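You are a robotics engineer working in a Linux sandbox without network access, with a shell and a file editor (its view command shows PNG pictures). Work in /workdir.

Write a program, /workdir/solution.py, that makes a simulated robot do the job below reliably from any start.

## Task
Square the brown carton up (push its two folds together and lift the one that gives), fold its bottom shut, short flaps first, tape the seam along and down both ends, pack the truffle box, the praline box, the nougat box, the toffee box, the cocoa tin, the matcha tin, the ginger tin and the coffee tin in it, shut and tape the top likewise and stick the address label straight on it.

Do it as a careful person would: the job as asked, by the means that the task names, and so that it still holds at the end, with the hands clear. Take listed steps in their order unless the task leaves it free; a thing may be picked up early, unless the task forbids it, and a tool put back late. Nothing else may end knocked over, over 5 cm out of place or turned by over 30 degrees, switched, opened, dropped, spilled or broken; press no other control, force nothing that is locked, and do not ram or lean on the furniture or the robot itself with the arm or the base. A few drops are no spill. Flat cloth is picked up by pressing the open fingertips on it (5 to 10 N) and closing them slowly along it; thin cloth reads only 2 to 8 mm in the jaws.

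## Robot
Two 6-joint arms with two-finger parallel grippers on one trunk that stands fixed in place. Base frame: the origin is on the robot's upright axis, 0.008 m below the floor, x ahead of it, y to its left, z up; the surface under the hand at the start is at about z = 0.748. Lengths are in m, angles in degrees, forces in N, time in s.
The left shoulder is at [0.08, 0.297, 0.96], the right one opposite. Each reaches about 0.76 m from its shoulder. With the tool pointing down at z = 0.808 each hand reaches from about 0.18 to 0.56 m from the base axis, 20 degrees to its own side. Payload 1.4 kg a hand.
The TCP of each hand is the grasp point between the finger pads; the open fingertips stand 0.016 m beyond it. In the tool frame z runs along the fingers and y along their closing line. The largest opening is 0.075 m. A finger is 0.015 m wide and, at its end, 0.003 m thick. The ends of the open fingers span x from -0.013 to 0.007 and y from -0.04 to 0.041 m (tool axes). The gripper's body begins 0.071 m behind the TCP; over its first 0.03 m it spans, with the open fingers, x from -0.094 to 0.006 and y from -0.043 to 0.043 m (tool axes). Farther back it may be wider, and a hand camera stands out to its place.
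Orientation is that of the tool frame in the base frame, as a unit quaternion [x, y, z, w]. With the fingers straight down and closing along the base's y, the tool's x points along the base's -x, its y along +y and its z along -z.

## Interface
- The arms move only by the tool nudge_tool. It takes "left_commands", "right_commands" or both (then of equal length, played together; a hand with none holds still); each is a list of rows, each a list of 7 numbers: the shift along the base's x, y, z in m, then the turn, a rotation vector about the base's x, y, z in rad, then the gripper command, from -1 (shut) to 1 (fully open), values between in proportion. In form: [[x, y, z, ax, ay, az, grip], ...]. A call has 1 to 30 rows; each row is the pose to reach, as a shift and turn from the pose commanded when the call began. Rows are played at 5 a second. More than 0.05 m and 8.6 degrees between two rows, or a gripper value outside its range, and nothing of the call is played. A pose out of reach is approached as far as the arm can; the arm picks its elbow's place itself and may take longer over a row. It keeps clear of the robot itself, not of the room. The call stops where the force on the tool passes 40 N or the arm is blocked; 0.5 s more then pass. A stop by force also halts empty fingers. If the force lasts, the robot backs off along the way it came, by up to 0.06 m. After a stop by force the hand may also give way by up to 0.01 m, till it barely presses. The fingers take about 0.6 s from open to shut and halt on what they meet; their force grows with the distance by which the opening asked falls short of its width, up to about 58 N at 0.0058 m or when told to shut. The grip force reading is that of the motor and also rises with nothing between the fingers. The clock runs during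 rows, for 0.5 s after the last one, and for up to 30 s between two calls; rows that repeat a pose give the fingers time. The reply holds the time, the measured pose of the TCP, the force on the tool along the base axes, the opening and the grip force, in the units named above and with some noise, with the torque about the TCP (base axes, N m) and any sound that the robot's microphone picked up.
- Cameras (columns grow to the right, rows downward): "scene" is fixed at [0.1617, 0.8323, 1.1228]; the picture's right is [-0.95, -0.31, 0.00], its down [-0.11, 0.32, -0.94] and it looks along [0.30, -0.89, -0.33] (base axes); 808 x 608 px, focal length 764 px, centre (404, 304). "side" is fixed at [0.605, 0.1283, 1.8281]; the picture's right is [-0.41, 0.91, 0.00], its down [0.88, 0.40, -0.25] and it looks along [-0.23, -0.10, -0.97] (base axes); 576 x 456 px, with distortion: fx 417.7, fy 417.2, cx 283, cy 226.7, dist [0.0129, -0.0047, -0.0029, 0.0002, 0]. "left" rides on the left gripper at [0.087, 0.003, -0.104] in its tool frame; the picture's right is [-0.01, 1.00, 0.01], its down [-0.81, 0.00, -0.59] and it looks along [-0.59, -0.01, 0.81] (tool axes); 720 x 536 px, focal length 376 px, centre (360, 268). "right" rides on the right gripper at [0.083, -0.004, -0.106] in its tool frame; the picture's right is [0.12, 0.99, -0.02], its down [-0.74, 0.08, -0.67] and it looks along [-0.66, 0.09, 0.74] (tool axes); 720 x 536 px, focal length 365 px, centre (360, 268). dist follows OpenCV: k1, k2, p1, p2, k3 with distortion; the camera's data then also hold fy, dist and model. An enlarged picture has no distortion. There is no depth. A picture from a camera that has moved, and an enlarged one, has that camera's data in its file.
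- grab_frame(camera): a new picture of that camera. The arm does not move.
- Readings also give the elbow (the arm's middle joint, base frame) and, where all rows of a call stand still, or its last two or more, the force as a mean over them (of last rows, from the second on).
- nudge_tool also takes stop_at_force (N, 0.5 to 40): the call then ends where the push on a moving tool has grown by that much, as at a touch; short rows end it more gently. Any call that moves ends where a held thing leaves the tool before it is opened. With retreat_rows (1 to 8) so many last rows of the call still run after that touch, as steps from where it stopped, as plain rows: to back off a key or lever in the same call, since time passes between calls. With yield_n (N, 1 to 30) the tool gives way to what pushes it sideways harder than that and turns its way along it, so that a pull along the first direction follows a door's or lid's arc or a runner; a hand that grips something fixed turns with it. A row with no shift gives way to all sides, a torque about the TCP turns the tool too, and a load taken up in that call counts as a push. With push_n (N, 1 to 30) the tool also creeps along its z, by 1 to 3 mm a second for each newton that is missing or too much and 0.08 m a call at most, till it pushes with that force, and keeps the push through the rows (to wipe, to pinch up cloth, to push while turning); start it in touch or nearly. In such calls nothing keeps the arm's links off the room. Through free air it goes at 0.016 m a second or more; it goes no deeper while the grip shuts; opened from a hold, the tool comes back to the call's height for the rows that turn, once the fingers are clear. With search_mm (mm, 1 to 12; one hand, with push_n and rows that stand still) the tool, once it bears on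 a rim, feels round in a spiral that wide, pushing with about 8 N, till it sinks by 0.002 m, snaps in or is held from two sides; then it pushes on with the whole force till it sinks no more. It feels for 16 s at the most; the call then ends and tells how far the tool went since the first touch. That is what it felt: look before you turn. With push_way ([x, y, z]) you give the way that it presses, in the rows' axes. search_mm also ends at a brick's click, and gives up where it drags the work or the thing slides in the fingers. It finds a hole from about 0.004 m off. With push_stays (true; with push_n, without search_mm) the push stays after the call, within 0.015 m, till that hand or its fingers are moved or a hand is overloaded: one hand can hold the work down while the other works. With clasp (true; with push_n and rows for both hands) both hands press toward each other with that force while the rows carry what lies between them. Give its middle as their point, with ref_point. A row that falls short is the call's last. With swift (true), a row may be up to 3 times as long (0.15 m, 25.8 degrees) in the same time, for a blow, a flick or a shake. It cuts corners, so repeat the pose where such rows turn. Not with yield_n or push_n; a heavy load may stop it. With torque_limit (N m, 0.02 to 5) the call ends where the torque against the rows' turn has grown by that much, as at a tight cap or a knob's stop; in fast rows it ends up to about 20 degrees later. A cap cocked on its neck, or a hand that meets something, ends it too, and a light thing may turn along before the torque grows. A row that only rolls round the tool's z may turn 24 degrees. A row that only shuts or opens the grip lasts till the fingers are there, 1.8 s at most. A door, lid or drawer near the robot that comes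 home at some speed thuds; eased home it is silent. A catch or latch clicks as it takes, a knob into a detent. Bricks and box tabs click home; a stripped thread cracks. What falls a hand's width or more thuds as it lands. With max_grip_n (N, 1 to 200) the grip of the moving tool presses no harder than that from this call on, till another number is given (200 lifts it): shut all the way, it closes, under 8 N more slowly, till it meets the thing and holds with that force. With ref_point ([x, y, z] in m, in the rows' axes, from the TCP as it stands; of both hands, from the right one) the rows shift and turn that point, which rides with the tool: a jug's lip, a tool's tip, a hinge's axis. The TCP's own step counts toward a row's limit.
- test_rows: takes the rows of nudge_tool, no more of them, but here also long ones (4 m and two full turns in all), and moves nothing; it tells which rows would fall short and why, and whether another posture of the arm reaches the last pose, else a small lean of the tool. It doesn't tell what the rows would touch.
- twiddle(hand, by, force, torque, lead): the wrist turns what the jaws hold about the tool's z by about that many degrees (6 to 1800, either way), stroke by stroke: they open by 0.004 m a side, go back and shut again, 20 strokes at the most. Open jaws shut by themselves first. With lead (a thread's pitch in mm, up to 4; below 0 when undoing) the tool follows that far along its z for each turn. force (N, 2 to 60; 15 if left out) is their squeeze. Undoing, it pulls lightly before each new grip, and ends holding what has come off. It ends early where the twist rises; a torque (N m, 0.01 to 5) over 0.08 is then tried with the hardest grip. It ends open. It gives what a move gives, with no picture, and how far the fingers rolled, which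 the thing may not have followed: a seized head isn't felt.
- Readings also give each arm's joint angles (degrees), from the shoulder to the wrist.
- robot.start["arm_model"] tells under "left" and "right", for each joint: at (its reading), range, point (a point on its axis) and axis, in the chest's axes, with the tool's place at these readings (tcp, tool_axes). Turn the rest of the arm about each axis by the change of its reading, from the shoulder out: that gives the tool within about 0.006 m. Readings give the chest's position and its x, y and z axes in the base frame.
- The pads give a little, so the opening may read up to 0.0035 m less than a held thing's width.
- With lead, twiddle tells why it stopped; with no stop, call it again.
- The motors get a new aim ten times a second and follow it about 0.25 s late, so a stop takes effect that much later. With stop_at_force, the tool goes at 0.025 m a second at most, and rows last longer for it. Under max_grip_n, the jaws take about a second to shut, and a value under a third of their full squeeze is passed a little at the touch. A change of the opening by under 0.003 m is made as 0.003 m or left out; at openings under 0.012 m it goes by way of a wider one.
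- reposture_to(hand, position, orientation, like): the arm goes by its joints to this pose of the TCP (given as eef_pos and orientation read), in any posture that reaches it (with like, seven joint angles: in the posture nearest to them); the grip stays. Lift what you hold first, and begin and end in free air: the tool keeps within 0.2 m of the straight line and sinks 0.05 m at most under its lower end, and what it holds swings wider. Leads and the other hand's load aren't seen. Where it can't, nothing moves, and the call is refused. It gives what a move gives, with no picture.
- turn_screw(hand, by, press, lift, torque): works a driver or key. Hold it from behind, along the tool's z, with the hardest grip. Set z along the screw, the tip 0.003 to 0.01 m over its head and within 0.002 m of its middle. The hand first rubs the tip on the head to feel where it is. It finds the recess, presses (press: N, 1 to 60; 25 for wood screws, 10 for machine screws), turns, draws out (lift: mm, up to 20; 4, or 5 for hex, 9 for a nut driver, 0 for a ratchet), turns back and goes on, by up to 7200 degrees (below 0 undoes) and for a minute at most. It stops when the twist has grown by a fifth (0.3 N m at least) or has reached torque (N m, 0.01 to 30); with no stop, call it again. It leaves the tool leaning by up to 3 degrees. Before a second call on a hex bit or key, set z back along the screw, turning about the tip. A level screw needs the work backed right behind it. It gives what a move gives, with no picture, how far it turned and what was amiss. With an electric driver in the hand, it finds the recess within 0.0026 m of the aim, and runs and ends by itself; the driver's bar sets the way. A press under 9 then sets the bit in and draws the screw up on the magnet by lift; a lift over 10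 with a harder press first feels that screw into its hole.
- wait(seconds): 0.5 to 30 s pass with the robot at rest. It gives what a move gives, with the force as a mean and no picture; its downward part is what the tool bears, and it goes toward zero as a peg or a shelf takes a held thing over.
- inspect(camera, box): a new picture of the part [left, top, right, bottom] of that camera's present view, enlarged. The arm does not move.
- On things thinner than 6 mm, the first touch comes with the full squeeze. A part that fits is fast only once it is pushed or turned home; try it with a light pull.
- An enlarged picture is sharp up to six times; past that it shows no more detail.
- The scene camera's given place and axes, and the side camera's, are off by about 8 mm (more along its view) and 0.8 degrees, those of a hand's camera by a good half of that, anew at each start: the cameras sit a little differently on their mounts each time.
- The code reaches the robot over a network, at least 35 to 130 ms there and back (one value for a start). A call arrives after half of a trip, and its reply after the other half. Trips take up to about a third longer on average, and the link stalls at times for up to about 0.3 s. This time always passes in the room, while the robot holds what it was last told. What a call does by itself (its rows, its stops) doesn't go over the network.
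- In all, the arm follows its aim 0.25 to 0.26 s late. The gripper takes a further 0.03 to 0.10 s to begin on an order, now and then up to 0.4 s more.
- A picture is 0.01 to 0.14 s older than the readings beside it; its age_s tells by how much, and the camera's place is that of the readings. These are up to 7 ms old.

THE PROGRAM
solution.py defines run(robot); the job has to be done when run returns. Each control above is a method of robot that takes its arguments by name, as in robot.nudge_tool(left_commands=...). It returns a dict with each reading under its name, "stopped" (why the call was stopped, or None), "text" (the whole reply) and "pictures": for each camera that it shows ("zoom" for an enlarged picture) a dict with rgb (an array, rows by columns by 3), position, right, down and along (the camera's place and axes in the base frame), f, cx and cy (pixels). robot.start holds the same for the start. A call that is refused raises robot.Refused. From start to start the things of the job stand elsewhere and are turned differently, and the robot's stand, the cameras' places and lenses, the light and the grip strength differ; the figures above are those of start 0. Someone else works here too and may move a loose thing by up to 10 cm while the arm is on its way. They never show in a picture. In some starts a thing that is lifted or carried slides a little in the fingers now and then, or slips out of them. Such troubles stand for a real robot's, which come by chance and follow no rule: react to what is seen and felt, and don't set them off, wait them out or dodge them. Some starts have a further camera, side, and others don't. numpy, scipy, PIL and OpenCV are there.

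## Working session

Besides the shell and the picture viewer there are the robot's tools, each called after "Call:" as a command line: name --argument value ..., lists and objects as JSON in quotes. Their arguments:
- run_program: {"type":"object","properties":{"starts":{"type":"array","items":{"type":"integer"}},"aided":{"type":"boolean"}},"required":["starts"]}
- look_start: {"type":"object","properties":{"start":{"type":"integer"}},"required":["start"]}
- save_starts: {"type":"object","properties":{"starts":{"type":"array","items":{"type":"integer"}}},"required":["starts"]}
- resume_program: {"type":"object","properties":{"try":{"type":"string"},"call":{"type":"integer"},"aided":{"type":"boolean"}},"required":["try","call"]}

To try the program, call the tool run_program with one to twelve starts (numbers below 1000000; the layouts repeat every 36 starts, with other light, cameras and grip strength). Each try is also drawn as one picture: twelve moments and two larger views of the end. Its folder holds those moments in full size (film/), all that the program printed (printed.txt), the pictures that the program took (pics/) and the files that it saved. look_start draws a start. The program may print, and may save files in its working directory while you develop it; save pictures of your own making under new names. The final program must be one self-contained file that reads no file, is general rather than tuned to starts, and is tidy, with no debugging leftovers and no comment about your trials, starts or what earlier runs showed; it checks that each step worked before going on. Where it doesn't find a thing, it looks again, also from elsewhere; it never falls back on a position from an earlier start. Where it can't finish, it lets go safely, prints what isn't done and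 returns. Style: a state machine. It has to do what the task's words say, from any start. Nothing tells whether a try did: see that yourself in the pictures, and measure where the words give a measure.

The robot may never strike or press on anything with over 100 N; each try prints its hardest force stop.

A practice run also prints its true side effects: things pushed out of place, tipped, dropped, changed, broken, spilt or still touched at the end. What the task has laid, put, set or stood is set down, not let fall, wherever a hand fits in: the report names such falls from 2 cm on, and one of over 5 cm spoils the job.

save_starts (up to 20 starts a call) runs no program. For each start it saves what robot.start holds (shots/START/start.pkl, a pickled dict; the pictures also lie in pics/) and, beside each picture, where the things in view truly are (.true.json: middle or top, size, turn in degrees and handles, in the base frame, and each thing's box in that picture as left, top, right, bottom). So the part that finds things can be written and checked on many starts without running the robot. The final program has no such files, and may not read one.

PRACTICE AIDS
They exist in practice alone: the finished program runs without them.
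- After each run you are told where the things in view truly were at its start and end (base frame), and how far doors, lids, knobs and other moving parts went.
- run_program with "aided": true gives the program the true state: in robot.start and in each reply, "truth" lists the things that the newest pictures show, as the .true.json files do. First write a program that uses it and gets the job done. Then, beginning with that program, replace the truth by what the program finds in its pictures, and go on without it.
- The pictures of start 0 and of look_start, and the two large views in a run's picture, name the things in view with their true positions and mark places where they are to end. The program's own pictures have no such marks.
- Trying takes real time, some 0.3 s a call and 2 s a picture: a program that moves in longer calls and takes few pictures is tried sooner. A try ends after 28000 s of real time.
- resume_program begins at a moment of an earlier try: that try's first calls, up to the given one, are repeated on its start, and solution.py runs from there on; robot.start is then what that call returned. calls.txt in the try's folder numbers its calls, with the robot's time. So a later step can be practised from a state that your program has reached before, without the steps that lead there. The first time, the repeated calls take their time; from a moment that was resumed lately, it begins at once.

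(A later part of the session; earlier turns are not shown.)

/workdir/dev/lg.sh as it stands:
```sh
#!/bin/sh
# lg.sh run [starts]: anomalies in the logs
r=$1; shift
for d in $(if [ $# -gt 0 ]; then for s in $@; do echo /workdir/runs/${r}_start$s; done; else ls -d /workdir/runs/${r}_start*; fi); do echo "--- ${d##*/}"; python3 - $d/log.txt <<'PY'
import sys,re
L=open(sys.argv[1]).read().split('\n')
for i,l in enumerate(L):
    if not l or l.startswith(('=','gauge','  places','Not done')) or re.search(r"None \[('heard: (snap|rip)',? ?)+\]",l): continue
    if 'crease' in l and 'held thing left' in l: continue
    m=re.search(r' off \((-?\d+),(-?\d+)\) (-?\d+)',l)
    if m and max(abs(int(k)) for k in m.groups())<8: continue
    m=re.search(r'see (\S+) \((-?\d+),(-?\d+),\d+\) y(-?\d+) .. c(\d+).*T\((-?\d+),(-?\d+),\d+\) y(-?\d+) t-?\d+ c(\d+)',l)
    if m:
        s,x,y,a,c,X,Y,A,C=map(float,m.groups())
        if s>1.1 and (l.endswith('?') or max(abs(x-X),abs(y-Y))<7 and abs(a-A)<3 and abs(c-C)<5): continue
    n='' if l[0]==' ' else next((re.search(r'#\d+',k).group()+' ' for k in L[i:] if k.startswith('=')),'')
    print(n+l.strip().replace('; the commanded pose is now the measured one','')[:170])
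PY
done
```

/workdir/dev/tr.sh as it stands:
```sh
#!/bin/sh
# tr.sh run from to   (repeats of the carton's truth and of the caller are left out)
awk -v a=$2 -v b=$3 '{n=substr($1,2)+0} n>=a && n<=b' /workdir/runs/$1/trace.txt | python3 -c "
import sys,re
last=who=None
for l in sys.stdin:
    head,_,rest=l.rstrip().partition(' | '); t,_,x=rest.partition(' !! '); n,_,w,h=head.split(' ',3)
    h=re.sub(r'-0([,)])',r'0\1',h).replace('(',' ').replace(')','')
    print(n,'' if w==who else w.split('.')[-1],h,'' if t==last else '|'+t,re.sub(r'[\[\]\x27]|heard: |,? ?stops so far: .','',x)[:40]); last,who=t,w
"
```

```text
truly, at the start (base frame, m): brown carton middle [0.325, -0.17, 0.741], turned -127.0 degrees; truffle box middle [0.712, 0.026, 0.757], turned 81.0 degrees; brown carton inside top [0.289, -0.143, 0.823], turned -127.0 degrees; praline box middle [0.51, -0.202, 0.757], turned 93.0 degrees; nougat box middle [0.625, 0.035, 0.757], turned 25.0 degrees; toffee box middle [0.46, 0.103, 0.757], turned -140.0 degrees; cocoa tin middle [0.524, 0.174, 0.758], turned -158.0 degrees; matcha tin middle [0.589, -0.178, 0.758], turned -147.0 degrees; ginger tin middle [0.507, -0.068, 0.758], turned 133.0 degrees; coffee tin middle [0.421, 0.164, 0.758], turned -91.0 degrees; address label middle [0.033, -0.586, 0.814], turned -128.0 degrees; brown carton front top flap middle [0.399, -0.224, 0.741], turned to 0.0 degrees (shut 90.0, open 0.0); brown carton back top flap middle [0.303, -0.352, 0.75], turned to 0.0 degrees (shut 90.0, open 0.0); brown carton left top flap middle [0.416, -0.193, 0.748], turned to 0.0 degrees (shut 90.0, open 0.0); brown carton back wall middle [0.23, -0.298, 0.75], turned to 178.0 degrees (shut 90.0, open 0.0); brown carton left wall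 middle [0.346, -0.141, 0.748], turned to 2.0 degrees (shut 90.0, open 0.0)
truly, at the end (base frame, m): brown carton middle [0.428, -0.067, 0.792], turned -71.0 degrees; truffle box middle [0.412, -0.1, 0.763], turned 21.0 degrees; brown carton inside top [0.35, -0.094, 0.747], turned -71.0 degrees; praline box middle [0.304, -0.13, 0.763], turned 19.0 degrees; nougat box middle [0.395, -0.053, 0.763], turned 111.0 degrees; toffee box middle [0.284, -0.076, 0.764], turned 18.0 degrees; cocoa tin middle [0.358, -0.117, 0.763], turned 126.0 degrees; matcha tin middle [0.31, -0.104, 0.8], turned -48.0 degrees; ginger tin middle [0.391, -0.083, 0.799], turned -62.0 degrees; coffee tin middle [0.34, -0.072, 0.764], turned 12.0 degrees; address label middle [0.311, -0.109, 0.844], turned 18.0 degrees; red tape gun middle [0.115, -0.466, 0.768], turned -23.0 degrees; carton leaflet middle [0.571, -0.47, 0.872], turned -128.0 degrees; brown carton right wall middle [0.389, -0.207, 0.792], turned to 87.7 degrees (shut 90.0, open 0.0); brown carton back top flap middle [0.313, -0.113, 0.842], turned to 90.2 degrees (shut 90.0, open 0.0); brown carton back wall middle [0.275, -0.127, 0.792], turned to 92.3 degrees (shut 90.0, open 0.0)
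truly, parts that move: brown carton front top flap turns from 90 (shut) to 0 (open) degrees: 0 at the start, -13.9 to 90.3 on the way, 90.2 at the end; brown carton back top flap turns from 90 (shut) to 0 (open) degrees: 0 at the start, -1 to 90.3 on the way, 90.2 at the end; brown carton left top flap turns from 90 (shut) to 0 (open) degrees: 0 at the start, -0.2 to 133.1 on the way, 89.9 at the end; brown carton back wall turns from 90 (shut) to 0 (open) degrees: 178 at the start, 85.8 to 178 on the way, 92.3 at the end; brown carton left wall turns from 90 (shut) to 0 (open) degrees: 2 at the start, 2 to 125.4 on the way, 87.7 at the end; brown carton left bottom flap turns from 90 (shut) to 0 (open) degrees: 0 at the start, 0 to 157.3 on the way, 89.7 at the end; brown carton front bottom flap turns from 90 (shut) to 0 (open) degrees: 0 at the start, -0.3 to 90.3 on the way, 90 at the end; brown carton back bottom flap turns from 90 (shut) to 0 (open) degrees: 0 at the start, -10.6 to 90.4 on the way, 90 at the end
done 7 {('gather', 3, 0): 1, ('pack', 3, 2): 2, ('pack', 3, 7): 1, ('return_gun', 7, 8): 1} 1298

start 923: the program ran to its end; ended at 2432 s after 1368 calls; force stops 0; side effects: none; picture: runs/139_start923/film.png
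truly, at the start (base frame, m): brown carton middle [0.325, -0.17, 0.741], turned -127.0 degrees; truffle box middle [0.712, 0.026, 0.757], turned 81.0 degrees; brown carton inside top [0.289, -0.143, 0.823], turned -127.0 degrees; praline box middle [0.51, -0.202, 0.757], turned 93.0 degrees; nougat box middle [0.625, 0.035, 0.757], turned 25.0 degrees; toffee box middle [0.46, 0.103, 0.757], turned -140.0 degrees; cocoa tin middle [0.524, 0.174, 0.758], turned -158.0 degrees; matcha tin middle [0.589, -0.178, 0.758], turned -147.0 degrees; ginger tin middle [0.507, -0.068, 0.758], turned 133.0 degrees; coffee tin middle [0.421, 0.164, 0.758], turned -91.0 degrees; address label middle [0.033, -0.586, 0.814], turned -128.0 degrees; brown carton front top flap middle [0.399, -0.224, 0.741], turned to 0.0 degrees (shut 90.0, open 0.0); brown carton back top flap middle [0.303, -0.352, 0.75], turned to 0.0 degrees (shut 90.0, open 0.0); brown carton left top flap middle [0.416, -0.193, 0.748], turned to 0.0 degrees (shut 90.0, open 0.0); brown carton back wall middle [0.23, -0.298, 0.75], turned to 178.0 degrees (shut 90.0, open 0.0); brown carton left wall middle [0.346, -0.141, 0.748], turned to 2.0 degrees (shut 90.0, open 0.0)
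truly, at the end (base frame, m): brown carton middle [0.513, -0.179, 0.792], turned 47.0 degrees; truffle box middle [0.628, -0.255, 0.763], turned 138.0 degrees; brown carton inside top [0.573, -0.234, 0.747], turned 47.0 degrees; praline box middle [0.517, -0.216, 0.763], turned -42.0 degrees; nougat box middle [0.551, -0.175, 0.763], turned 48.0 degrees; toffee box middle [0.592, -0.297, 0.764], turned 137.0 degrees; cocoa tin middle [0.585, -0.216, 0.763], turned -112.0 degrees; matcha tin middle [0.608, -0.257, 0.799], turned 3.0 degrees; ginger tin middle [0.539, -0.209, 0.799], turned 59.0 degrees; coffee tin middle [0.557, -0.257, 0.764], turned 136.0 degrees; address label middle [0.033, -0.586, 0.814], turned -128.0 degrees; brown carton front top flap middle [0.536, -0.2, 0.867], turned to 52.3 degrees (shut 90.0, open 0.0); brown carton left top flap middle [0.521, -0.289, 0.84], turned to 88.0 degrees (shut 90.0, open 0.0); brown carton back top flap middle [0.614, -0.269, 0.872], turned to 42.5 degrees (shut 90.0, open 0.0); brown carton left wall middle [0.494, -0.319, 0.792], turned to 89.0 degrees (shut 90.0, open 0.0); brown carton right top flap middle [0.626, -0.178, 0.837], turned to 92.0 degrees (shut 90.0, open 0.0)
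truly, parts that move: brown carton front top flap turns from 90 (shut) to 0 (open) degrees: 0 at the start, -1.1 to 90.3 on the way, 52.3 at the end; brown carton back top flap turns from 90 (shut) to 0 (open) degrees: 0 at the start, -8.2 to 90.4 on the way, 42.5 at the end; brown carton left top flap turns from 90 (shut) to 0 (open) degrees: 0 at the start, -1.1 to 133 on the way, 88 at the end; brown carton back wall turns from 90 (shut) to 0 (open) degrees: 178 at the start, 85.8 to 178 on the way, 91 at the end; brown carton left wall turns from 90 (shut) to 0 (open) degrees: 2 at the start, 2 to 135 on the way, 89 at the end; brown carton left bottom flap turns from 90 (shut) to 0 (open) degrees: 0 at the start, -0.4 to 156.8 on the way, 89.7 at the end; brown carton front bottom flap turns from 90 (shut) to 0 (open) degrees: 0 at the start, -0.1 to 90.3 on the way, 90 at the end; brown carton back bottom flap turns from 90 (shut) to 0 (open) degrees: 0 at the start, -15 to 90.3 on the way, 90 at the end
done 5 {('prepare', 0, 0): 1, ('tape', 2, 0): 3, ('tape', 5, 8): 1, ('fold', 5, 8): 1, ('take_stock', 5, 8): 7} 1368

start 900: the program ran to its end; ended at 1671 s after 1007 calls; force stops 0; side effects: none; picture: runs/139_start900/film.png
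truly, at the start (base frame, m): brown carton middle [0.387, 0.045, 0.749], turned -89.0 degrees; truffle box middle [0.423, 0.256, 0.766], turned -152.0 degrees; brown carton inside top [0.343, 0.044, 0.831], turned -89.0 degrees; praline box middle [0.329, 0.382, 0.766], turned 79.0 degrees; nougat box middle [0.602, 0.26, 0.766], turned 83.0 degrees; toffee box middle [0.51, 0.197, 0.766], turned -107.0 degrees; cocoa tin middle [0.322, 0.272, 0.766], turned 84.0 degrees; matcha tin middle [0.476, 0.336, 0.766], turned -6.0 degrees; ginger tin middle [0.392, 0.38, 0.766], turned 173.0 degrees; coffee tin middle [0.311, 0.206, 0.766], turned 79.0 degrees; address label middle [0.366, -0.559, 0.823], turned -68.0 degrees; brown carton front bottom flap middle [0.296, 0.043, 0.749], turned to 0.0 degrees (shut 90.0, open 0.0); brown carton left bottom flap middle [0.299, 0.078, 0.756], turned to 0.0 degrees (shut 90.0, open 0.0); brown carton back bottom flap middle [0.3, -0.117, 0.759], turned to 0.0 degrees (shut 90.0, open 0.0); brown carton left wall middle [0.387, 0.08, 0.756], turned to 2.0 degrees (shut 90.0, open 0.0); brown carton back wall middle [0.391, -0.115, 0.759], turned to 178.0 degrees (shut 90.0, open 0.0)
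truly, at the end (base frame, m): brown carton middle [0.493, -0.097, 0.8], turned -47.0 degrees; truffle box middle [0.375, -0.174, 0.772], turned -47.0 degrees; brown carton inside top [0.433, -0.153, 0.755], turned -47.0 degrees; praline box middle [0.492, -0.133, 0.772], turned 44.0 degrees; nougat box middle [0.458, -0.096, 0.772], turned 133.0 degrees; toffee box middle [0.409, -0.21, 0.771], turned 133.0 degrees; cocoa tin middle [0.449, -0.175, 0.772], turned 32.0 degrees; matcha tin middle [0.462, -0.126, 0.808], turned -136.0 degrees; ginger tin middle [0.417, -0.138, 0.772], turned -58.0 degrees; coffee tin middle [0.402, -0.18, 0.808], turned 131.0 degrees; address label middle [0.462, -0.133, 0.853], turned 43.0 degrees; red tape gun middle [0.369, -0.363, 0.777], turned -27.0 degrees; label feeder middle [0.396, -0.546, 0.785], turned -68.0 degrees; brown carton back wall middle [0.378, -0.213, 0.8], turned to 92.4 degrees (shut 90.0, open 0.0); brown carton back top flap middle [0.407, -0.185, 0.851], turned to 90.3 degrees (shut 90.0, open 0.0); brown carton right top flap middle [0.486, -0.212, 0.843], turned to 95.1 degrees (shut 90.0, open 0.0)
truly, parts that move: brown carton front bottom flap turns from 90 (shut) to 0 (open) degrees: 0 at the start, 0 to 90.4 on the way, 90 at the end; brown carton left bottom flap turns from 90 (shut) to 0 (open) degrees: 0 at the start, -0.6 to 161.9 on the way, 89.7 at the end; brown carton back bottom flap turns from 90 (shut) to 0 (open) degrees: 0 at the start, -14.9 to 90.3 on the way, 90 at the end; brown carton left wall turns from 90 (shut) to 0 (open) degrees: 2 at the start, 2 to 135 on the way, 87.6 at the end; brown carton back wall turns from 90 (shut) to 0 (open) degrees: 178 at the start, 85.8 to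 178 on the way, 92.4 at the end; brown carton right bottom flap turns from 90 (shut) to 0 (open) degrees: -0 at the start, -0.1 to 155.4 on the way, 89.7 at the end; brown carton right wall turns from 90 (shut) to 0 (open) degrees: 2 at the start, 2 to 128.4 on the way, 87.6 at the end; brown carton back top flap turns from 90 (shut) to 0 (open) degrees: 0 at the start, -8.4 to 90.4 on the way, 90.3 at the end
done 7 {} 1007

start 901: the program ran to its end; ended at 1652 s after 973 calls; force stops 0; side effects: none; picture: runs/139_start901/film.png
truly, at the start (base frame, m): brown carton middle [0.449, 0.033, 0.741], turned -77.0 degrees; truffle box middle [0.644, 0.073, 0.757], turned 122.0 degrees; brown carton inside top [0.406, 0.023, 0.823], turned -77.0 degrees; praline box middle [0.415, 0.324, 0.757], turned 47.0 degrees; nougat box middle [0.546, 0.419, 0.757], turned -84.0 degrees; toffee box middle [0.67, 0.206, 0.757], turned -5.0 degrees; cocoa tin middle [0.755, 0.239, 0.758], turned -164.0 degrees; matcha tin middle [0.541, 0.311, 0.758], turned -94.0 degrees; ginger tin middle [0.357, 0.407, 0.758], turned -153.0 degrees; coffee tin middle [0.512, 0.193, 0.758], turned 143.0 degrees; address label middle [0.444, -0.511, 0.814], turned -115.0 degrees; label feeder middle [0.473, -0.525, 0.777], turned -115.0 degrees; red tape gun middle [0.495, -0.345, 0.768], turned -4.0 degrees; brown carton left wall middle [0.442, 0.067, 0.748], turned to 2.0 degrees (shut 90.0, open 0.0); brown carton left bottom flap middle [0.356, 0.048, 0.748], turned to 0.0 degrees (shut 90.0, open 0.0); brown carton right bottom flap middle [0.407, -0.177, 0.744], turned to -0.0 degrees (shut 90.0, open 0.0)
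truly, at the end (base frame, m): brown carton middle [0.422, -0.201, 0.792], turned 136.0 degrees; truffle box middle [0.421, -0.165, 0.763], turned -43.0 degrees; brown carton inside top [0.478, -0.141, 0.747], turned 136.0 degrees; praline box middle [0.498, -0.083, 0.763], turned 137.0 degrees; nougat box middle [0.456, -0.199, 0.763], turned -133.0 degrees; toffee box middle [0.534, -0.118, 0.764], turned -133.0 degrees; cocoa tin middle [0.504, -0.113, 0.8], turned 90.0 degrees; matcha tin middle [0.456, -0.176, 0.799], turned -71.0 degrees; ginger tin middle [0.462, -0.123, 0.763], turned -17.0 degrees; coffee tin middle [0.498, -0.157, 0.764], turned 91.0 degrees; address label middle [0.446, -0.178, 0.844], turned 46.0 degrees; label feeder middle [0.473, -0.525, 0.777], turned -115.0 degrees; red tape gun middle [0.49, -0.358, 0.768], turned -4.0 degrees; brown carton front top flap middle [0.45, -0.171, 0.842], turned to 90.3 degrees (shut 90.0, open 0.0); brown carton left top flap middle [0.53, -0.193, 0.838], turned to 91.2 degrees (shut 90.0, open 0.0); brown carton front bottom flap middle [0.45, -0.171, 0.741], turned to 90.0 degrees (shut 90.0, open 0.0)
truly, parts that move: brown carton left wall turns from 90 (shut) to 0 (open) degrees: 2 at the start, 2 to 128.2 on the way, 87.6 at the end; brown carton left bottom flap turns from 90 (shut) to 0 (open) degrees: 0 at the start, 0 to 154.9 on the way, 89.7 at the end; brown carton right bottom flap turns from 90 (shut) to 0 (open) degrees: -0 at the start, -0.2 to 159.7 on the way, 89.7 at the end; brown carton back bottom flap turns from 90 (shut) to 0 (open) degrees: 0 at the start, -13.3 to 90.3 on the way, 90 at the end; brown carton front bottom flap turns from 90 (shut) to 0 (open) degrees: 0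 at the start, -0.3 to 90.3 on the way, 90 at the end; brown carton back wall turns from 90 (shut) to 0 (open) degrees: 178 at the start, 75.9 to 178 on the way, 92.4 at the end; brown carton right wall turns from 90 (shut) to 0 (open) degrees: 2 at the start, 2 to 134.7 on the way, 87.6 at the end; brown carton left top flap turns from 90 (shut) to 0 (open) degrees: 0 at the start, -0.9 to 160.2 on the way, 91.2 at the end
done 7 {('prepare', 0, 0): 1} 973

start 902: the program ran to its end; ended at 1852 s after 1119 calls; force stops 0; side effects: none; picture: runs/139_start902/film.png
truly, at the start (base frame, m): brown carton middle [0.457, 0.132, 0.733], turned -83.0 degrees; truffle box middle [0.674, 0.479, 0.749], turned -23.0 degrees; brown carton inside top [0.413, 0.126, 0.814], turned -83.0 degrees; praline box middle [0.463, 0.288, 0.749], turned -113.0 degrees; nougat box middle [0.532, 0.505, 0.749], turned -26.0 degrees; toffee box middle [0.516, 0.361, 0.749], turned 90.0 degrees; cocoa tin middle [0.671, 0.202, 0.749], turned 92.0 degrees; matcha tin middle [0.431, 0.429, 0.749], turned -12.0 degrees; ginger tin middle [0.613, 0.378, 0.749], turned 166.0 degrees; coffee tin middle [0.773, 0.273, 0.749], turned 63.0 degrees; address label middle [0.428, -0.443, 0.806], turned -114.0 degrees; brown carton back bottom flap middle [0.387, -0.038, 0.742], turned to 0.0 degrees (shut 90.0, open 0.0); brown carton front bottom flap middle [0.367, 0.12, 0.733], turned to 0.0 degrees (shut 90.0, open 0.0); brown carton right bottom flap middle [0.395, -0.073, 0.735], turned to -0.0 degrees (shut 90.0, open 0.0); brown carton left bottom flap middle [0.366, 0.156, 0.739], turned to 0.0 degrees (shut 90.0, open 0.0); brown carton back wall middle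 [0.478, -0.026, 0.742], turned to 178.0 degrees (shut 90.0, open 0.0)
truly, at the end (base frame, m): brown carton middle [0.46, -0.111, 0.783], turned 121.0 degrees; truffle box middle [0.56, -0.01, 0.755], turned 32.0 degrees; brown carton inside top [0.529, -0.069, 0.739], turned 121.0 degrees; praline box middle [0.464, -0.068, 0.756], turned -60.0 degrees; nougat box middle [0.489, -0.11, 0.754], turned -150.0 degrees; toffee box middle [0.586, -0.053, 0.755], turned -58.0 degrees; cocoa tin middle [0.562, -0.04, 0.791], turned 7.0 degrees; ginger tin middle [0.514, -0.039, 0.756], turned -74.0 degrees; coffee tin middle [0.49, -0.082, 0.791], turned 41.0 degrees; address label middle [0.493, -0.085, 0.836], turned 32.0 degrees; label feeder middle [0.457, -0.456, 0.768], turned -114.0 degrees; red tape gun middle [0.483, -0.272, 0.76], turned -35.0 degrees; brown carton front top flap middle [0.494, -0.09, 0.834], turned to 90.3 degrees (shut 90.0, open 0.0); brown carton left top flap middle [0.566, -0.132, 0.826], turned to 96.3 degrees (shut 90.0, open 0.0); brown carton left wall middle [0.589, -0.166, 0.783], turned to 87.6 degrees (shut 90.0, open 0.0)
truly, parts that move: brown carton back bottom flap turns from 90 (shut) to 0 (open) degrees: 0 at the start, -14.2 to 90.3 on the way, 90 at the end; brown carton front bottom flap turns from 90 (shut) to 0 (open) degrees: 0 at the start, -1.5 to 90.3 on the way, 90 at the end; brown carton right bottom flap turns from 90 (shut) to 0 (open) degrees: -0 at the start, -0.2 to 159 on the way, 89.7 at the end; brown carton left bottom flap turns from 90 (shut) to 0 (open) degrees: 0 at the start, 0 to 155.7 on the way, 89.7 at the end; brown carton back wall turns from 90 (shut) to 0 (open) degrees: 178 at the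 start, 49 to 178 on the way, 92.4 at the end; brown carton right wall turns from 90 (shut) to 0 (open) degrees: 2 at the start, 2 to 135 on the way, 87.6 at the end; brown carton left wall turns from 90 (shut) to 0 (open) degrees: 2 at the start, 2 to 131 on the way, 87.6 at the end; brown carton left top flap turns from 90 (shut) to 0 (open) degrees: 0 at the start, -1.1 to 164.8 on the way, 96.3 at the end
done 7 {('tape', 5, 8): 1} 1119

start 904: the program ran to its end; ended at 1695 s after 1037 calls; force stops 0; side effects: none; picture: runs/139_start904/film.png
truly, at the start (base frame, m): brown carton middle [0.301, 0.094, 0.746], turned -84.0 degrees; truffle box middle [0.481, 0.352, 0.762], turned -178.0 degrees; brown carton inside top [0.256, 0.089, 0.828], turned -84.0 degrees; praline box middle [0.505, 0.199, 0.762], turned -62.0 degrees; nougat box middle [0.338, 0.275, 0.762], turned -19.0 degrees; toffee box middle [0.587, 0.025, 0.762], turned 1.0 degrees; cocoa tin middle [0.219, 0.486, 0.763], turned -165.0 degrees; matcha tin middle [0.244, 0.326, 0.763], turned 145.0 degrees; ginger tin middle [0.319, 0.452, 0.763], turned -37.0 degrees; coffee tin middle [0.584, 0.222, 0.763], turned 26.0 degrees; address label middle [0.561, -0.49, 0.819], turned -95.0 degrees; brown carton back wall middle [0.318, -0.065, 0.756], turned to 178.0 degrees (shut 90.0, open 0.0); brown carton back bottom flap middle [0.227, -0.075, 0.756], turned to 0.0 degrees (shut 90.0, open 0.0); brown carton right wall middle [0.322, -0.1, 0.749], turned to 2.0 degrees (shut 90.0, open 0.0); brown carton right bottom flap middle [0.235, -0.109, 0.749], turned to -0.0 degrees (shut 90.0, open 0.0); brown carton front bottom flap middle [0.21, 0.084, 0.746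], turned to 0.0 degrees (shut 90.0, open 0.0)
truly, at the end (base frame, m): brown carton middle [0.477, -0.033, 0.797], turned -41.0 degrees; truffle box middle [0.481, -0.071, 0.768], turned 141.0 degrees; praline box middle [0.37, -0.123, 0.768], turned 49.0 degrees; nougat box middle [0.443, -0.039, 0.768], turned 51.0 degrees; toffee box middle [0.408, -0.156, 0.768], turned -41.0 degrees; matcha tin middle [0.407, -0.08, 0.769], turned -144.0 degrees; ginger tin middle [0.455, -0.072, 0.805], turned 168.0 degrees; coffee tin middle [0.403, -0.135, 0.805], turned 146.0 degrees; address label middle [0.397, -0.132, 0.85], turned 50.0 degrees; red tape gun middle [0.492, -0.314, 0.773], turned 39.0 degrees; brown carton back wall middle [0.374, -0.16, 0.797], turned to 92.4 degrees (shut 90.0, open 0.0); brown carton back top flap middle [0.401, -0.13, 0.847], turned to 90.5 degrees (shut 90.0, open 0.0); brown carton right top flap middle [0.483, -0.148, 0.836], turned to 100.5 degrees (shut 90.0, open 0.0); label feeder middle [0.594, -0.492, 0.782], turned -95.0 degrees; brown carton right wall middle [0.514, -0.174, 0.797], turned to 87.6 degrees (shut 90.0, open 0.0); brown carton back bottom flap middle [0.401, -0.13, 0.746], turned to 90.0 degrees (shut 90.0, open 0.0)
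truly, parts that move: brown carton back wall turns from 90 (shut) to 0 (open) degrees: 178 at the start, 85.5 to 178 on the way, 92.4 at the end; brown carton back bottom flap turns from 90 (shut) to 0 (open) degrees: 0 at the start, -14.8 to 90.3 on the way, 90 at the end; brown carton right wall turns from 90 (shut) to 0 (open) degrees: 2 at the start, 2 to 127.9 on the way, 87.6 at the end; brown carton right bottom flap turns from 90 (shut) to 0 (open) degrees: -0 at the start, -0.1 to 153.6 on the way, 89.7 at the end; brown carton front bottom flap turns from 90 (shut) to 0 (open) degrees: 0 at the start, -0.1 to 90.3 on the way, 90 at the end; brown carton right top flap turns from 90 (shut) to 0 (open) degrees: -0 at the start, -1.9 to 171.4 on the way, 100.5 at the end; brown carton back top flap turns from 90 (shut) to 0 (open) degrees: 0 at the start, -9.5 to 90.6 on the way, 90.5 at the end; brown carton left top flap turns from 90 (shut) to 0 (open) degrees: 0 at the start, -0.9 to 165 on the way, 96.3 at the end
done 7 {('prepare', 0, 0): 1} 1037

start 913: the program ran to its end; ended at 1931 s after 1159 calls; force stops 0; side effects: none; picture: runs/139_start913/film.png
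truly, at the start (base frame, m): brown carton middle [0.472, 0.016, 0.739], turned -73.0 degrees; truffle box middle [0.499, 0.23, 0.755], turned -81.0 degrees; brown carton inside top [0.43, 0.003, 0.821], turned -73.0 degrees; praline box middle [0.59, 0.281, 0.755], turned 136.0 degrees; nougat box middle [0.77, 0.293, 0.755], turned -176.0 degrees; toffee box middle [0.419, 0.4, 0.755], turned -65.0 degrees; cocoa tin middle [0.416, 0.32, 0.756], turned 113.0 degrees; matcha tin middle [0.372, 0.225, 0.756], turned 33.0 degrees; ginger tin middle [0.636, 0.391, 0.756], turned -43.0 degrees; coffee tin middle [0.685, 0.083, 0.756], turned -105.0 degrees; address label middle [0.48, -0.481, 0.813], turned -77.0 degrees; label feeder middle [0.512, -0.474, 0.775], turned -77.0 degrees; red tape gun middle [0.554, -0.321, 0.766], turned 22.0 degrees; brown carton right bottom flap middle [0.446, -0.196, 0.742], turned to -0.0 degrees (shut 90.0, open 0.0); brown carton back bottom flap middle [0.432, -0.164, 0.749], turned to 0.0 degrees (shut 90.0, open 0.0); brown carton left bottom flap middle [0.378, 0.024, 0.746], turned to 0.0 degrees (shut 90.0, open 0.0)
truly, at the end (base frame, m): brown carton middle [0.545, -0.076, 0.79], turned -45.0 degrees; truffle box middle [0.432, -0.158, 0.762], turned 45.0 degrees; brown carton inside top [0.487, -0.134, 0.745], turned -45.0 degrees; praline box middle [0.466, -0.193, 0.761], turned 45.0 degrees; nougat box middle [0.509, -0.076, 0.762], turned -44.0 degrees; toffee box middle [0.544, -0.111, 0.761], turned -134.0 degrees; cocoa tin middle [0.474, -0.117, 0.762], turned -106.0 degrees; matcha tin middle [0.518, -0.11, 0.798], turned -70.0 degrees; ginger tin middle [0.466, -0.16, 0.798], turned 17.0 degrees;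 coffee tin middle [0.509, -0.152, 0.762], turned -153.0 degrees; address label middle [0.454, -0.171, 0.842], turned 45.0 degrees; label feeder middle [0.512, -0.474, 0.775], turned -77.0 degrees; brown carton back wall middle [0.434, -0.196, 0.79], turned to 92.4 degrees (shut 90.0, open 0.0); brown carton back top flap middle [0.463, -0.167, 0.84], turned to 90.3 degrees (shut 90.0, open 0.0); red tape gun middle [0.545, -0.326, 0.766], turned 6.0 degrees; brown carton right top flap middle [0.542, -0.191, 0.835], turned to 91.8 degrees (shut 90.0, open 0.0)
truly, parts that move: brown carton right bottom flap turns from 90 (shut) to 0 (open) degrees: -0 at the start, -0.5 to 160.2 on the way, 89.8 at the end; brown carton back bottom flap turns from 90 (shut) to 0 (open) degrees: 0 at the start, -15.5 to 90.4 on the way, 90 at the end; brown carton left bottom flap turns from 90 (shut) to 0 (open) degrees: 0 at the start, -0.1 to 157.3 on the way, 89.7 at the end; brown carton front bottom flap turns from 90 (shut) to 0 (open) degrees: 0 at the start, -1.7 to 90.4 on the way, 90 at the end; brown carton back wall turns from 90 (shut) to 0 (open) degrees: 178 at the start, 75.2 to 178 on the way, 92.4 at the end; brown carton left wall turns from 90 (shut) to 0 (open) degrees: 2 at the start, 2 to 127.9 on the way, 87.6 at the end; brown carton left top flap turns from 90 (shut) to 0 (open) degrees: 0 at the start, -0.8 to 166.3 on the way, 97.1 at the end; brown carton right wall turns from 90 (shut) to 0 (open) degrees: 2 at the start, 2 to 135 on the way, 87.6 at the end
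done 7 {('tape', 2, 0): 1} 1159

start 929: the program ran to its end; ended at 1851 s after 1161 calls; force stops 0; side effects: none; picture: runs/139_start929/film.png
truly, at the start (base frame, m): brown carton middle [0.481, 0.122, 0.735], turned -85.0 degrees; truffle box middle [0.572, 0.372, 0.752], turned -8.0 degrees; brown carton inside top [0.436, 0.118, 0.817], turned -85.0 degrees; praline box middle [0.702, 0.487, 0.752], turned -157.0 degrees; nougat box middle [0.53, 0.457, 0.752], turned -74.0 degrees; toffee box middle [0.708, 0.259, 0.752], turned -58.0 degrees; cocoa tin middle [0.468, 0.55, 0.752], turned -94.0 degrees; matcha tin middle [0.689, 0.134, 0.752], turned -71.0 degrees; ginger tin middle [0.78, 0.372, 0.752], turned -69.0 degrees; coffee tin middle [0.785, 0.259, 0.752], turned 143.0 degrees; address label middle [0.509, -0.443, 0.809], turned -78.0 degrees; brown carton back bottom flap middle [0.405, -0.046, 0.745], turned to 0.0 degrees (shut 90.0, open 0.0); brown carton right bottom flap middle [0.412, -0.08, 0.738], turned to -0.0 degrees (shut 90.0, open 0.0); brown carton front bottom flap middle [0.39, 0.114, 0.735], turned to 0.0 degrees (shut 90.0, open 0.0); brown carton left bottom flap middle [0.39, 0.149, 0.742], turned to 0.0 degrees (shut 90.0, open 0.0); brown carton back wall middle [0.496, -0.037, 0.745], turned to 178.0 degrees (shut 90.0, open 0.0)
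truly, at the end (base frame, m): brown carton middle [0.436, -0.102, 0.786], turned 136.0 degrees; truffle box middle [0.469, -0.099, 0.757], turned -133.0 degrees; brown carton inside top [0.492, -0.043, 0.741], turned 136.0 degrees; praline box middle [0.433, -0.065, 0.758], turned -43.0 degrees; nougat box middle [0.549, -0.018, 0.758], turned -133.0 degrees; toffee box middle [0.513, 0.016, 0.757], turned 47.0 degrees; cocoa tin middle [0.468, -0.075, 0.794], turned -101.0 degrees; matcha tin middle [0.475, -0.025, 0.758], turned 54.0 degrees; ginger tin middle [0.511, -0.058, 0.758], turned -126.0 degrees; coffee tin middle [0.521, -0.014, 0.794], turned 76.0 degrees; address label middle [0.461, -0.076, 0.838], turned 47.0 degrees; label feeder middle [0.541, -0.436, 0.771], turned -78.0 degrees; red tape gun middle [0.526, -0.248, 0.763], turned 7.0 degrees; brown carton front top flap middle [0.464, -0.072, 0.836], turned to 90.4 degrees (shut 90.0, open 0.0)
truly, parts that move: brown carton back bottom flap turns from 90 (shut) to 0 (open) degrees: 0 at the start, -11.4 to 90.3 on the way, 90 at the end; brown carton right bottom flap turns from 90 (shut) to 0 (open) degrees: -0 at the start, -0.6 to 162.5 on the way, 89.7 at the end; brown carton front bottom flap turns from 90 (shut) to 0 (open) degrees: 0 at the start, -0.9 to 90.3 on the way, 90 at the end; brown carton left bottom flap turns from 90 (shut) to 0 (open) degrees: 0 at the start, 0 to 154.7 on the way, 89.7 at the end; brown carton back wall turns from 90 (shut) to 0 (open) degrees: 178 at the start, 49.4 to 178 on the way, 92.4 at the end; brown carton left wall turns from 90 (shut) to 0 (open) degrees: 2 at the start, 2 to 130.6 on the way, 87.6 at the end; brown carton right wall turns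 from 90 (shut) to 0 (open) degrees: 2 at the start, 2 to 134.8 on the way, 87.6 at the end; brown carton back top flap turns from 90 (shut) to 0 (open) degrees: 0 at the start, 0 to 90.4 on the way, 90.3 at the end
done 7 {('gather', 3, 0): 1} 1161

start 933: the program ran to its end; ended at 1783 s after 1023 calls; force stops 0; side effects: none; picture: runs/139_start933/film.png
truly, at the start (base frame, m): brown carton middle [0.29, 0.116, 0.743], turned -86.0 degrees; truffle box middle [0.475, 0.221, 0.76], turned -66.0 degrees; brown carton inside top [0.246, 0.113, 0.825], turned -86.0 degrees; praline box middle [0.356, 0.323, 0.76], turned -7.0 degrees; nougat box middle [0.219, 0.418, 0.76], turned 72.0 degrees; toffee box middle [0.417, 0.427, 0.76], turned -120.0 degrees; cocoa tin middle [0.247, 0.345, 0.76], turned -44.0 degrees; matcha tin middle [0.544, 0.325, 0.76], turned 111.0 degrees; ginger tin middle [0.483, 0.076, 0.76], turned 41.0 degrees; coffee tin middle [0.593, 0.208, 0.76], turned -74.0 degrees; address label middle [0.29, -0.502, 0.817], turned -62.0 degrees; brown carton back wall middle [0.301, -0.043, 0.753], turned to 178.0 degrees (shut 90.0, open 0.0); brown carton back bottom flap middle [0.21, -0.05, 0.753], turned to 0.0 degrees (shut 90.0, open 0.0); brown carton back top flap middle [0.392, -0.037, 0.753], turned to 0.0 degrees (shut 90.0, open 0.0); brown carton front bottom flap middle [0.199, 0.11, 0.743], turned to 0.0 degrees (shut 90.0, open 0.0); brown carton left wall middle [0.288, 0.151, 0.75], turned to 2.0 degrees (shut 90.0, open 0.0)
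truly, at the end (base frame, m): brown carton middle [0.329, -0.127, 0.794], turned 108.0 degrees; truffle box middle [0.451, -0.058, 0.765], turned 18.0 degrees; praline box middle [0.344, -0.091, 0.766], turned 109.0 degrees; nougat box middle [0.367, -0.136, 0.765], turned -71.0 degrees; toffee box middle [0.467, -0.105, 0.766], turned 108.0 degrees; cocoa tin middle [0.448, -0.087, 0.802], turned 169.0 degrees; matcha tin middle [0.367, -0.119, 0.802], turned 101.0 degrees; ginger tin middle [0.399, -0.076, 0.766], turned 151.0 degrees; coffee tin middle [0.422, -0.122, 0.766], turned -147.0 degrees; address label middle [0.367, -0.117, 0.847], turned 19.0 degrees; label feeder middle [0.319, -0.486, 0.779], turned -62.0 degrees; red tape gun middle [0.464, -0.311, 0.771], turned -28.0 degrees; brown carton left top flap middle [0.427, -0.172, 0.839], turned to 92.1 degrees (shut 90.0, open 0.0); brown carton left wall middle [0.441, -0.21, 0.794], turned to 87.7 degrees (shut 90.0, open 0.0); brown carton front top flap middle [0.367, -0.114, 0.845], turned to 90.2 degrees (shut 90.0, open 0.0); brown carton left bottom flap middle [0.427, -0.172, 0.747], turned to 89.7 degrees (shut 90.0, open 0.0)
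truly, parts that move: brown carton back wall turns from 90 (shut) to 0 (open) degrees: 178 at the start, 84.9 to 178 on the way, 92.3 at the end; brown carton back bottom flap turns from 90 (shut) to 0 (open) degrees: 0 at the start, -13.5 to 90.3 on the way, 90 at the end; brown carton back top flap turns from 90 (shut) to 0 (open) degrees: 0 at the start, -8.7 to 90.4 on the way, 90 at the end; brown carton front bottom flap turns from 90 (shut) to 0 (open) degrees: 0 at the start, -1.4 to 90.4 on the way, 90 at the end; brown carton left wall turns from 90 (shut) to 0 (open) degrees: 2 at the start, 2 to 135 on the way, 87.7 at the end; brown carton front top flap turns from 90 (shut) to 0 (open) degrees: 0 at the start, -1.2 to 90.4 on the way, 90.2 at the end; brown carton right bottom flap turns from 90 (shut) to 0 (open) degrees: -0 at the start, -0.1 to 151.7 on the way, 89.7 at the end; brown carton left top flap turns from 90 (shut) to 0 (open) degrees: 0 at the start, -1.3 to 161.9 on the way, 92.1 at the end
done 7 {('pack', 3, 3): 1, ('pack', 3, 6): 1} 1023
```

```bash
cd /workdir; wc -l /tmp/bg/*; head -c 600 /tmp/bg/a.txt; dev/lg.sh 139 | grep -v "bare 0\|slip (\| see \|held thing left\|not found\| off (" | cut -c1-170
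```

```text
 1 /tmp/bg/a.txt
 1 /tmp/bg/b.txt
 2 total
bash: line 91: setsid: command not found
--- 139_start59
#62 prepare: the coffee tin is not in the jaws
#79 MOVED coffee tin by (-43,-65,0)
#1112 label: the label feeder was not where it had been
#1130 label: the label feeder was not where it had been
#1148 label: the label feeder was not where it had been
#1166 label: the label feeder was not where it had been
#1184 label: the label feeder was not where it had been
#1202 label: the label feeder was not where it had been
#1220 label: the label feeder was not where it had been
--- 139_start635
#171 CONF 0.71 (264,-237,6) y-127 LY c2 f0/0/1/0 | T(265,-235,7) y-126 t0 c2 f0/0/0/0
#171 square: the carton has shifted
#200 CONF 0.68 (264,-237,6) y-127 LY c2 f0/0/1/-0 | T(265,-235,7) y-126 t0 c2 f0/0/0/0
#200 square: the carton has shifted
#231 CONF 0.69 (266,-239,4) y-127 LY c1 f-0/-1/-2/-3 | T(265,-235,7) y-126 t0 c2 f0/0/0/0
#231 square: the carton has shifted
#256 CONF 0.65 (265,-235,6) y-126 LY c2 f-0/-0/1/-2 | T(265,-235,7) y-126 t0 c2 f0/0/0/0
#256 square: the carton has shifted
#282 CONF 0.64 (265,-235,6) y-126 LY c2 f-0/1/1/-3 | T(265,-235,7) y-126 t0 c2 f0/0/0/0
#282 square: the carton has shifted
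#346 CONF 0.41 (342,-108,75) y-90 LY c64 f2/-1/2/-0 | T(349,-78,75) y-89 t0 c35 f0/0/0/0?
#346 stand: the carton has shifted
#367 stand: there is no room to slide the carton to
#384 stand: there is no room to slide the carton to
#401 stand: there is no room to slide the carton to
#422 stand: there is no room to slide the carton to
#439 stand: there is no room to slide the carton to
#456 stand: there is no room to slide the carton to
--- 139_start815
!! 120 grasp.settle stopped in row 2 (right hand): the force on the tool passed its limit at 45 N (the readings are from after the stop) ['stopped in row 2 (right hand): 
#208 square: the folds did not give
#554 MOVED cocoa tin by (8,9,-1)
#721 pack: the praline box has shifted
#795 pack: the nougat box was not where it had been
!! 1200 roll_tape.float_roller out of reach ['right hand out of reach, approached as far as the arm can: row 5 (row 5: the arm would mee']
#1200 tape: the gun was stopped: out of reach
#1222 bare 2 facing 0.47
#1222 The tape is missing in places.
#1303 bare 1 facing 0.42
#1303 The tape is missing in places.
The carton is packed, taped and labelled.
--- 139_start851
#510 gather: the truffle box is not to be found
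#527 MOVED truffle box by (14,-6,-0)
#687 pack: the truffle box was not where it had been
#717 pack: something lies where the truffle box is to go
#741 MOVED coffee tin by (-45,-64,-0)
#935 pack: the matcha tin was not where it had been
#1267 return_gun: the tape gun was not where it had been
The carton is packed, taped and labelled.
--- 139_start900
The carton is packed, taped and labelled.
--- 139_start901
#54 prepare: the coffee tin was not where it had been
#71 MOVED coffee tin by (23,-2,-0)
The carton is packed, taped and labelled.
--- 139_start902
#928 tape: the tape gun slid in the jaws
The carton is packed, taped and labelled.
--- 139_start904
#109 prepare: the tape gun slipped from the jaws
!! 334 bend.settle out of reach ['left hand out of reach, approached as far as the arm can: row 1 (row 1: the arm would meet']
!! 339 fold_long.bend out of reach ['left hand out of reach, approached as far as the arm can: row 2 (row 2: the arm would meet']
!! 556 stow.shove None ['the left forearm leant on something, up to 4 N']
The carton is packed, taped and labelled.
--- 139_start913
#437 tape: the tape does not run
The carton is packed, taped and labelled.
--- 139_start923
#121 prepare: the hand does not get down to the praline box
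#462 tape: the tape gun slid in the jaws
#503 tape: the tape gun slid in the jaws
#544 tape: the tape gun slid in the jaws
#1274 tape: the tape gun slid in the jaws
#1358 fold: the hands cannot slide the carton
#1361 take_stock: the left hand finds no place to look from
#1363 take_stock: the left hand finds no place to look from
#1364 take_stock: the left hand finds no place to look from
#1365 take_stock: the left hand finds no place to look from
#1366 take_stock: the left hand finds no place to look from
#1367 take_stock: the left hand finds no place to look from
#1368 take_stock: the left hand finds no place to look from
--- 139_start929
#442 gather: the left hand does not reach [0.7   0.486 0.766]
The carton is packed, taped and labelled.
--- 139_start933
#539 pack: the nougat box has shifted
#645 pack: the cocoa tin was not where it had been
The carton is packed, taped and labelled.
```

```bash
cd /workdir/dev; (nohup nice -n 19 python3 dry.py $(seq 100 135) > /tmp/bg/a.txt 2>&1 &) ; (nohup nice -n 19 python3 dry.py $(seq 5 22) $(seq 24 35) > /tmp/bg/b.txt 2>&1 &); cd ..; tail -48 runs/139_start923/log.txt | head -28 | cut -c1-140; grep -n "feeder" runs/139_start59/log.txt | head -8; dev/tr.sh 139_start635 335 348 | cut -c1-170; ls runs/139_start59/v | sort -n | tail -12 | tr '\n' ' '; sed -n '/^class Thing/,/^class Good/p' src/4_things.py; sed -n '/^class Feeder/,/^class Label/p' src/4_things.py
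```

```text
  #1274 slip (0,-1,18)
tape: the tape gun slid in the jaws
= tape -> draw_back #1274 2250s cpu199
= draw_back -> take_stock #1277 2257s cpu199
  #1280 see 1.11 (505,-79,54) y-42 UP c90 f93/78/45/48 | T(505,-83,53) y-41 t90 c89 f92/88/43/46?
= take_stock -> check_tape #1288 2281s cpu202
  #1292 see 1.15 (509,-85,53) y-40 UP c90 f93/78/45/47 | T(505,-83,53) y-41 t90 c89 f92/88/43/46
= check_tape -> fold #1292 2287s cpu203
= fold -> tape #1292 2287s cpu203
  #1295 tape gun off (-9,-1) -1
  #1299 slip (-3,0,27)
  #1303 slip (-2,-0,20)
  !! 1326 roll_tape.press_roller None ['heard: snap']
  !! 1342 cut_tape.press_roller None ['heard: snap']
= tape -> check_tape #1354 2402s cpu205
  #1358 see 1.10 (566,-238,53) y47 UP c90 f90/90/44/49 | T(480,-163,53) y47 t90 c89 f92/88/52/52?
= check_tape -> fold #1358 2408s cpu209
fold: the hands cannot slide the carton
= fold -> draw_back #1358 2408s cpu209
= draw_back -> take_stock #1361 2419s cpu209
  #1361 see 1.10 (566,-238,53) y47 UP c90 f90/90/44/49 | T(480,-163,53) y47 t90 c89 f92/88/52/52?
take_stock: the left hand finds no place to look from
= take_stock -> draw_back #1361 2419s cpu209
= draw_back -> take_stock #1363 2422s cpu209
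  #1363 see 1.10 (566,-238,53) y47 UP c90 f90/90/44/49 | T(480,-163,53) y47 t90 c89 f92/88/52/52?
take_stock: the left hand finds no place to look from
= take_stock -> draw_back #1363 2422s cpu209
= draw_back -> take_stock #1364 2424s cpu209
2:  not found label feeder
132:  #1112 label feeder off (-6,-2) -2
133:label: the label feeder was not where it had been
139:  #1130 label feeder off (-6,-2) -1
140:label: the label feeder was not where it had been
146:  #1148 label feeder off (-6,-2) -1
147:label: the label feeder was not where it had been
153:  #1166 label feeder off (-6,-2) -1
#335 open_up r 357,-203,135 e 0,9,1 F 1,-1,0 w0 |T(358,-142,72) y-91 t13 c103 f0/0/0/0 
#336 back_off r 356,-310,135 e 0,2,1 F -5,2,-1 w0 |T(358,-132,91) y-90 t13 c63 f0/0/0/0 
#337  l 359,54,56 e -2,-3,-3 F 2,0,-1 w0 r 355,-310,183 e -1,1,-1 F 2,0,0 w0 |T(358,-112,75) y-90 t0 c62 f-0/0/0/-0 
#338 travel l 339,68,238 e 1,0,-3 F 3,-1,0 w75 r 269,-231,265 e 1,-3,1 F 0,-1,2 w75 |T(358,-112,75) y-90 t0 c62 f0/0/0/0 
#342 travel l 360,69,24 e 1,3,0 F 3,0,-1 w0 r 358,-218,26 e 1,-1,1 F 2,-2,-1 w1 |T(349,-77,75) y-89 t0 c35 f0/0/0/0 
#343 settle l 359,67,24 e 0,0,0 F -2,1,1 w0 r 355,-218,25 e -1,-1,0 F -2,0,1 w1 |T(349,-78,75) y-89 t0 c35 f0/0/0/0 
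#347 draw_back l 360,66,25 e 1,0,1 F 0,0,1 w20 r 356,-218,25 e 0,0,0 F 0,0,0 w21 |T(349,-78,75) y-89 t0 c35 f0/0/0/0? 
#348  l 359,78,218 e 0,0,-6 F -2,1,-2 w20 |T(341,-67,56) y-89 t0 c35 f0/0/0/0 
1200s.pkl 1202r.pkl 1207l.pkl 1208r.pkl 1209s.pkl 1211l.pkl 1212r.pkl 1213s.pkl 1215r.pkl 1217r.pkl 1218s.pkl 1220r.pkl class Thing:
    """Something that stands upright, with its frame at its foot."""
    SURE, BORNE_OUT, TURN = .65, .33, 4

    def __init__(self, name):
        self.name, self.pose, self.upset = name, None, False

    def find(self, views, height, allowed):
        """Seek it all over the allowed part of the table."""
        place, yaw, score = seek(self.probes(lambda colour, z: votes(views, colour, height + z)), self.YAWS, allowed)
        return score > self.SURE and self.refine(views, flat(place + Z * height, yaw))

    def refine(self, views, guess):
        """Measure it near a guess. Tells how well the pictures bear it out: 0 if it is not there."""
        fit = Fit(lambda x: self.solids(flat(x[:3], x[3])), [*guess.p, guess.yaw], (.01, .01, .0015, self.TURN), views, step=6)
        there = fit.share > self.BORNE_OUT and fit.count > 12
        if there:
            self.pose = flat(fit.x[:3], fit.x[3])
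        return fit.share * there

    def balls(self, pose):
        return np.column_stack([pose @ self.BALLS[:, :3], self.BALLS[:, 3]])


class Good(Thing):
class Feeder(Thing):
    """The label feeder. Its frame lies under the middle of the label, x away from the label's free end."""
    YAWS, HEIGHT = range(-180, 180, 5), .075

    def probes(self, votes_at):
        white = votes_at(WHITE, self.HEIGHT)
        rim = np.vstack([line((0, .047), (.075, .047)), line((.075, .047), (.075, -.047)), line((.075, -.047), (0, -.047))])
        return [(white, filled(oblong(-.045, .025, -.028, .028)), .6), (white, border(oblong(-.06, .04, -.042, .042)), -.4),
                *((votes_at(colour, self.HEIGHT - .005), rim, .3) for colour in (NAVY, DARK))]

    def solids(self, pose):
        return Label('').solids(pose + Z * self.HEIGHT) + [Solid(pose, oblong(-.025, .092, -.06, .06), 0, self.HEIGHT - .002, DARK)]

    def blocks(self):
        return [Block(self.pose @ Pose((.033, 0, .037)), (.059, .06, .037))]


class Label(Thing):
```

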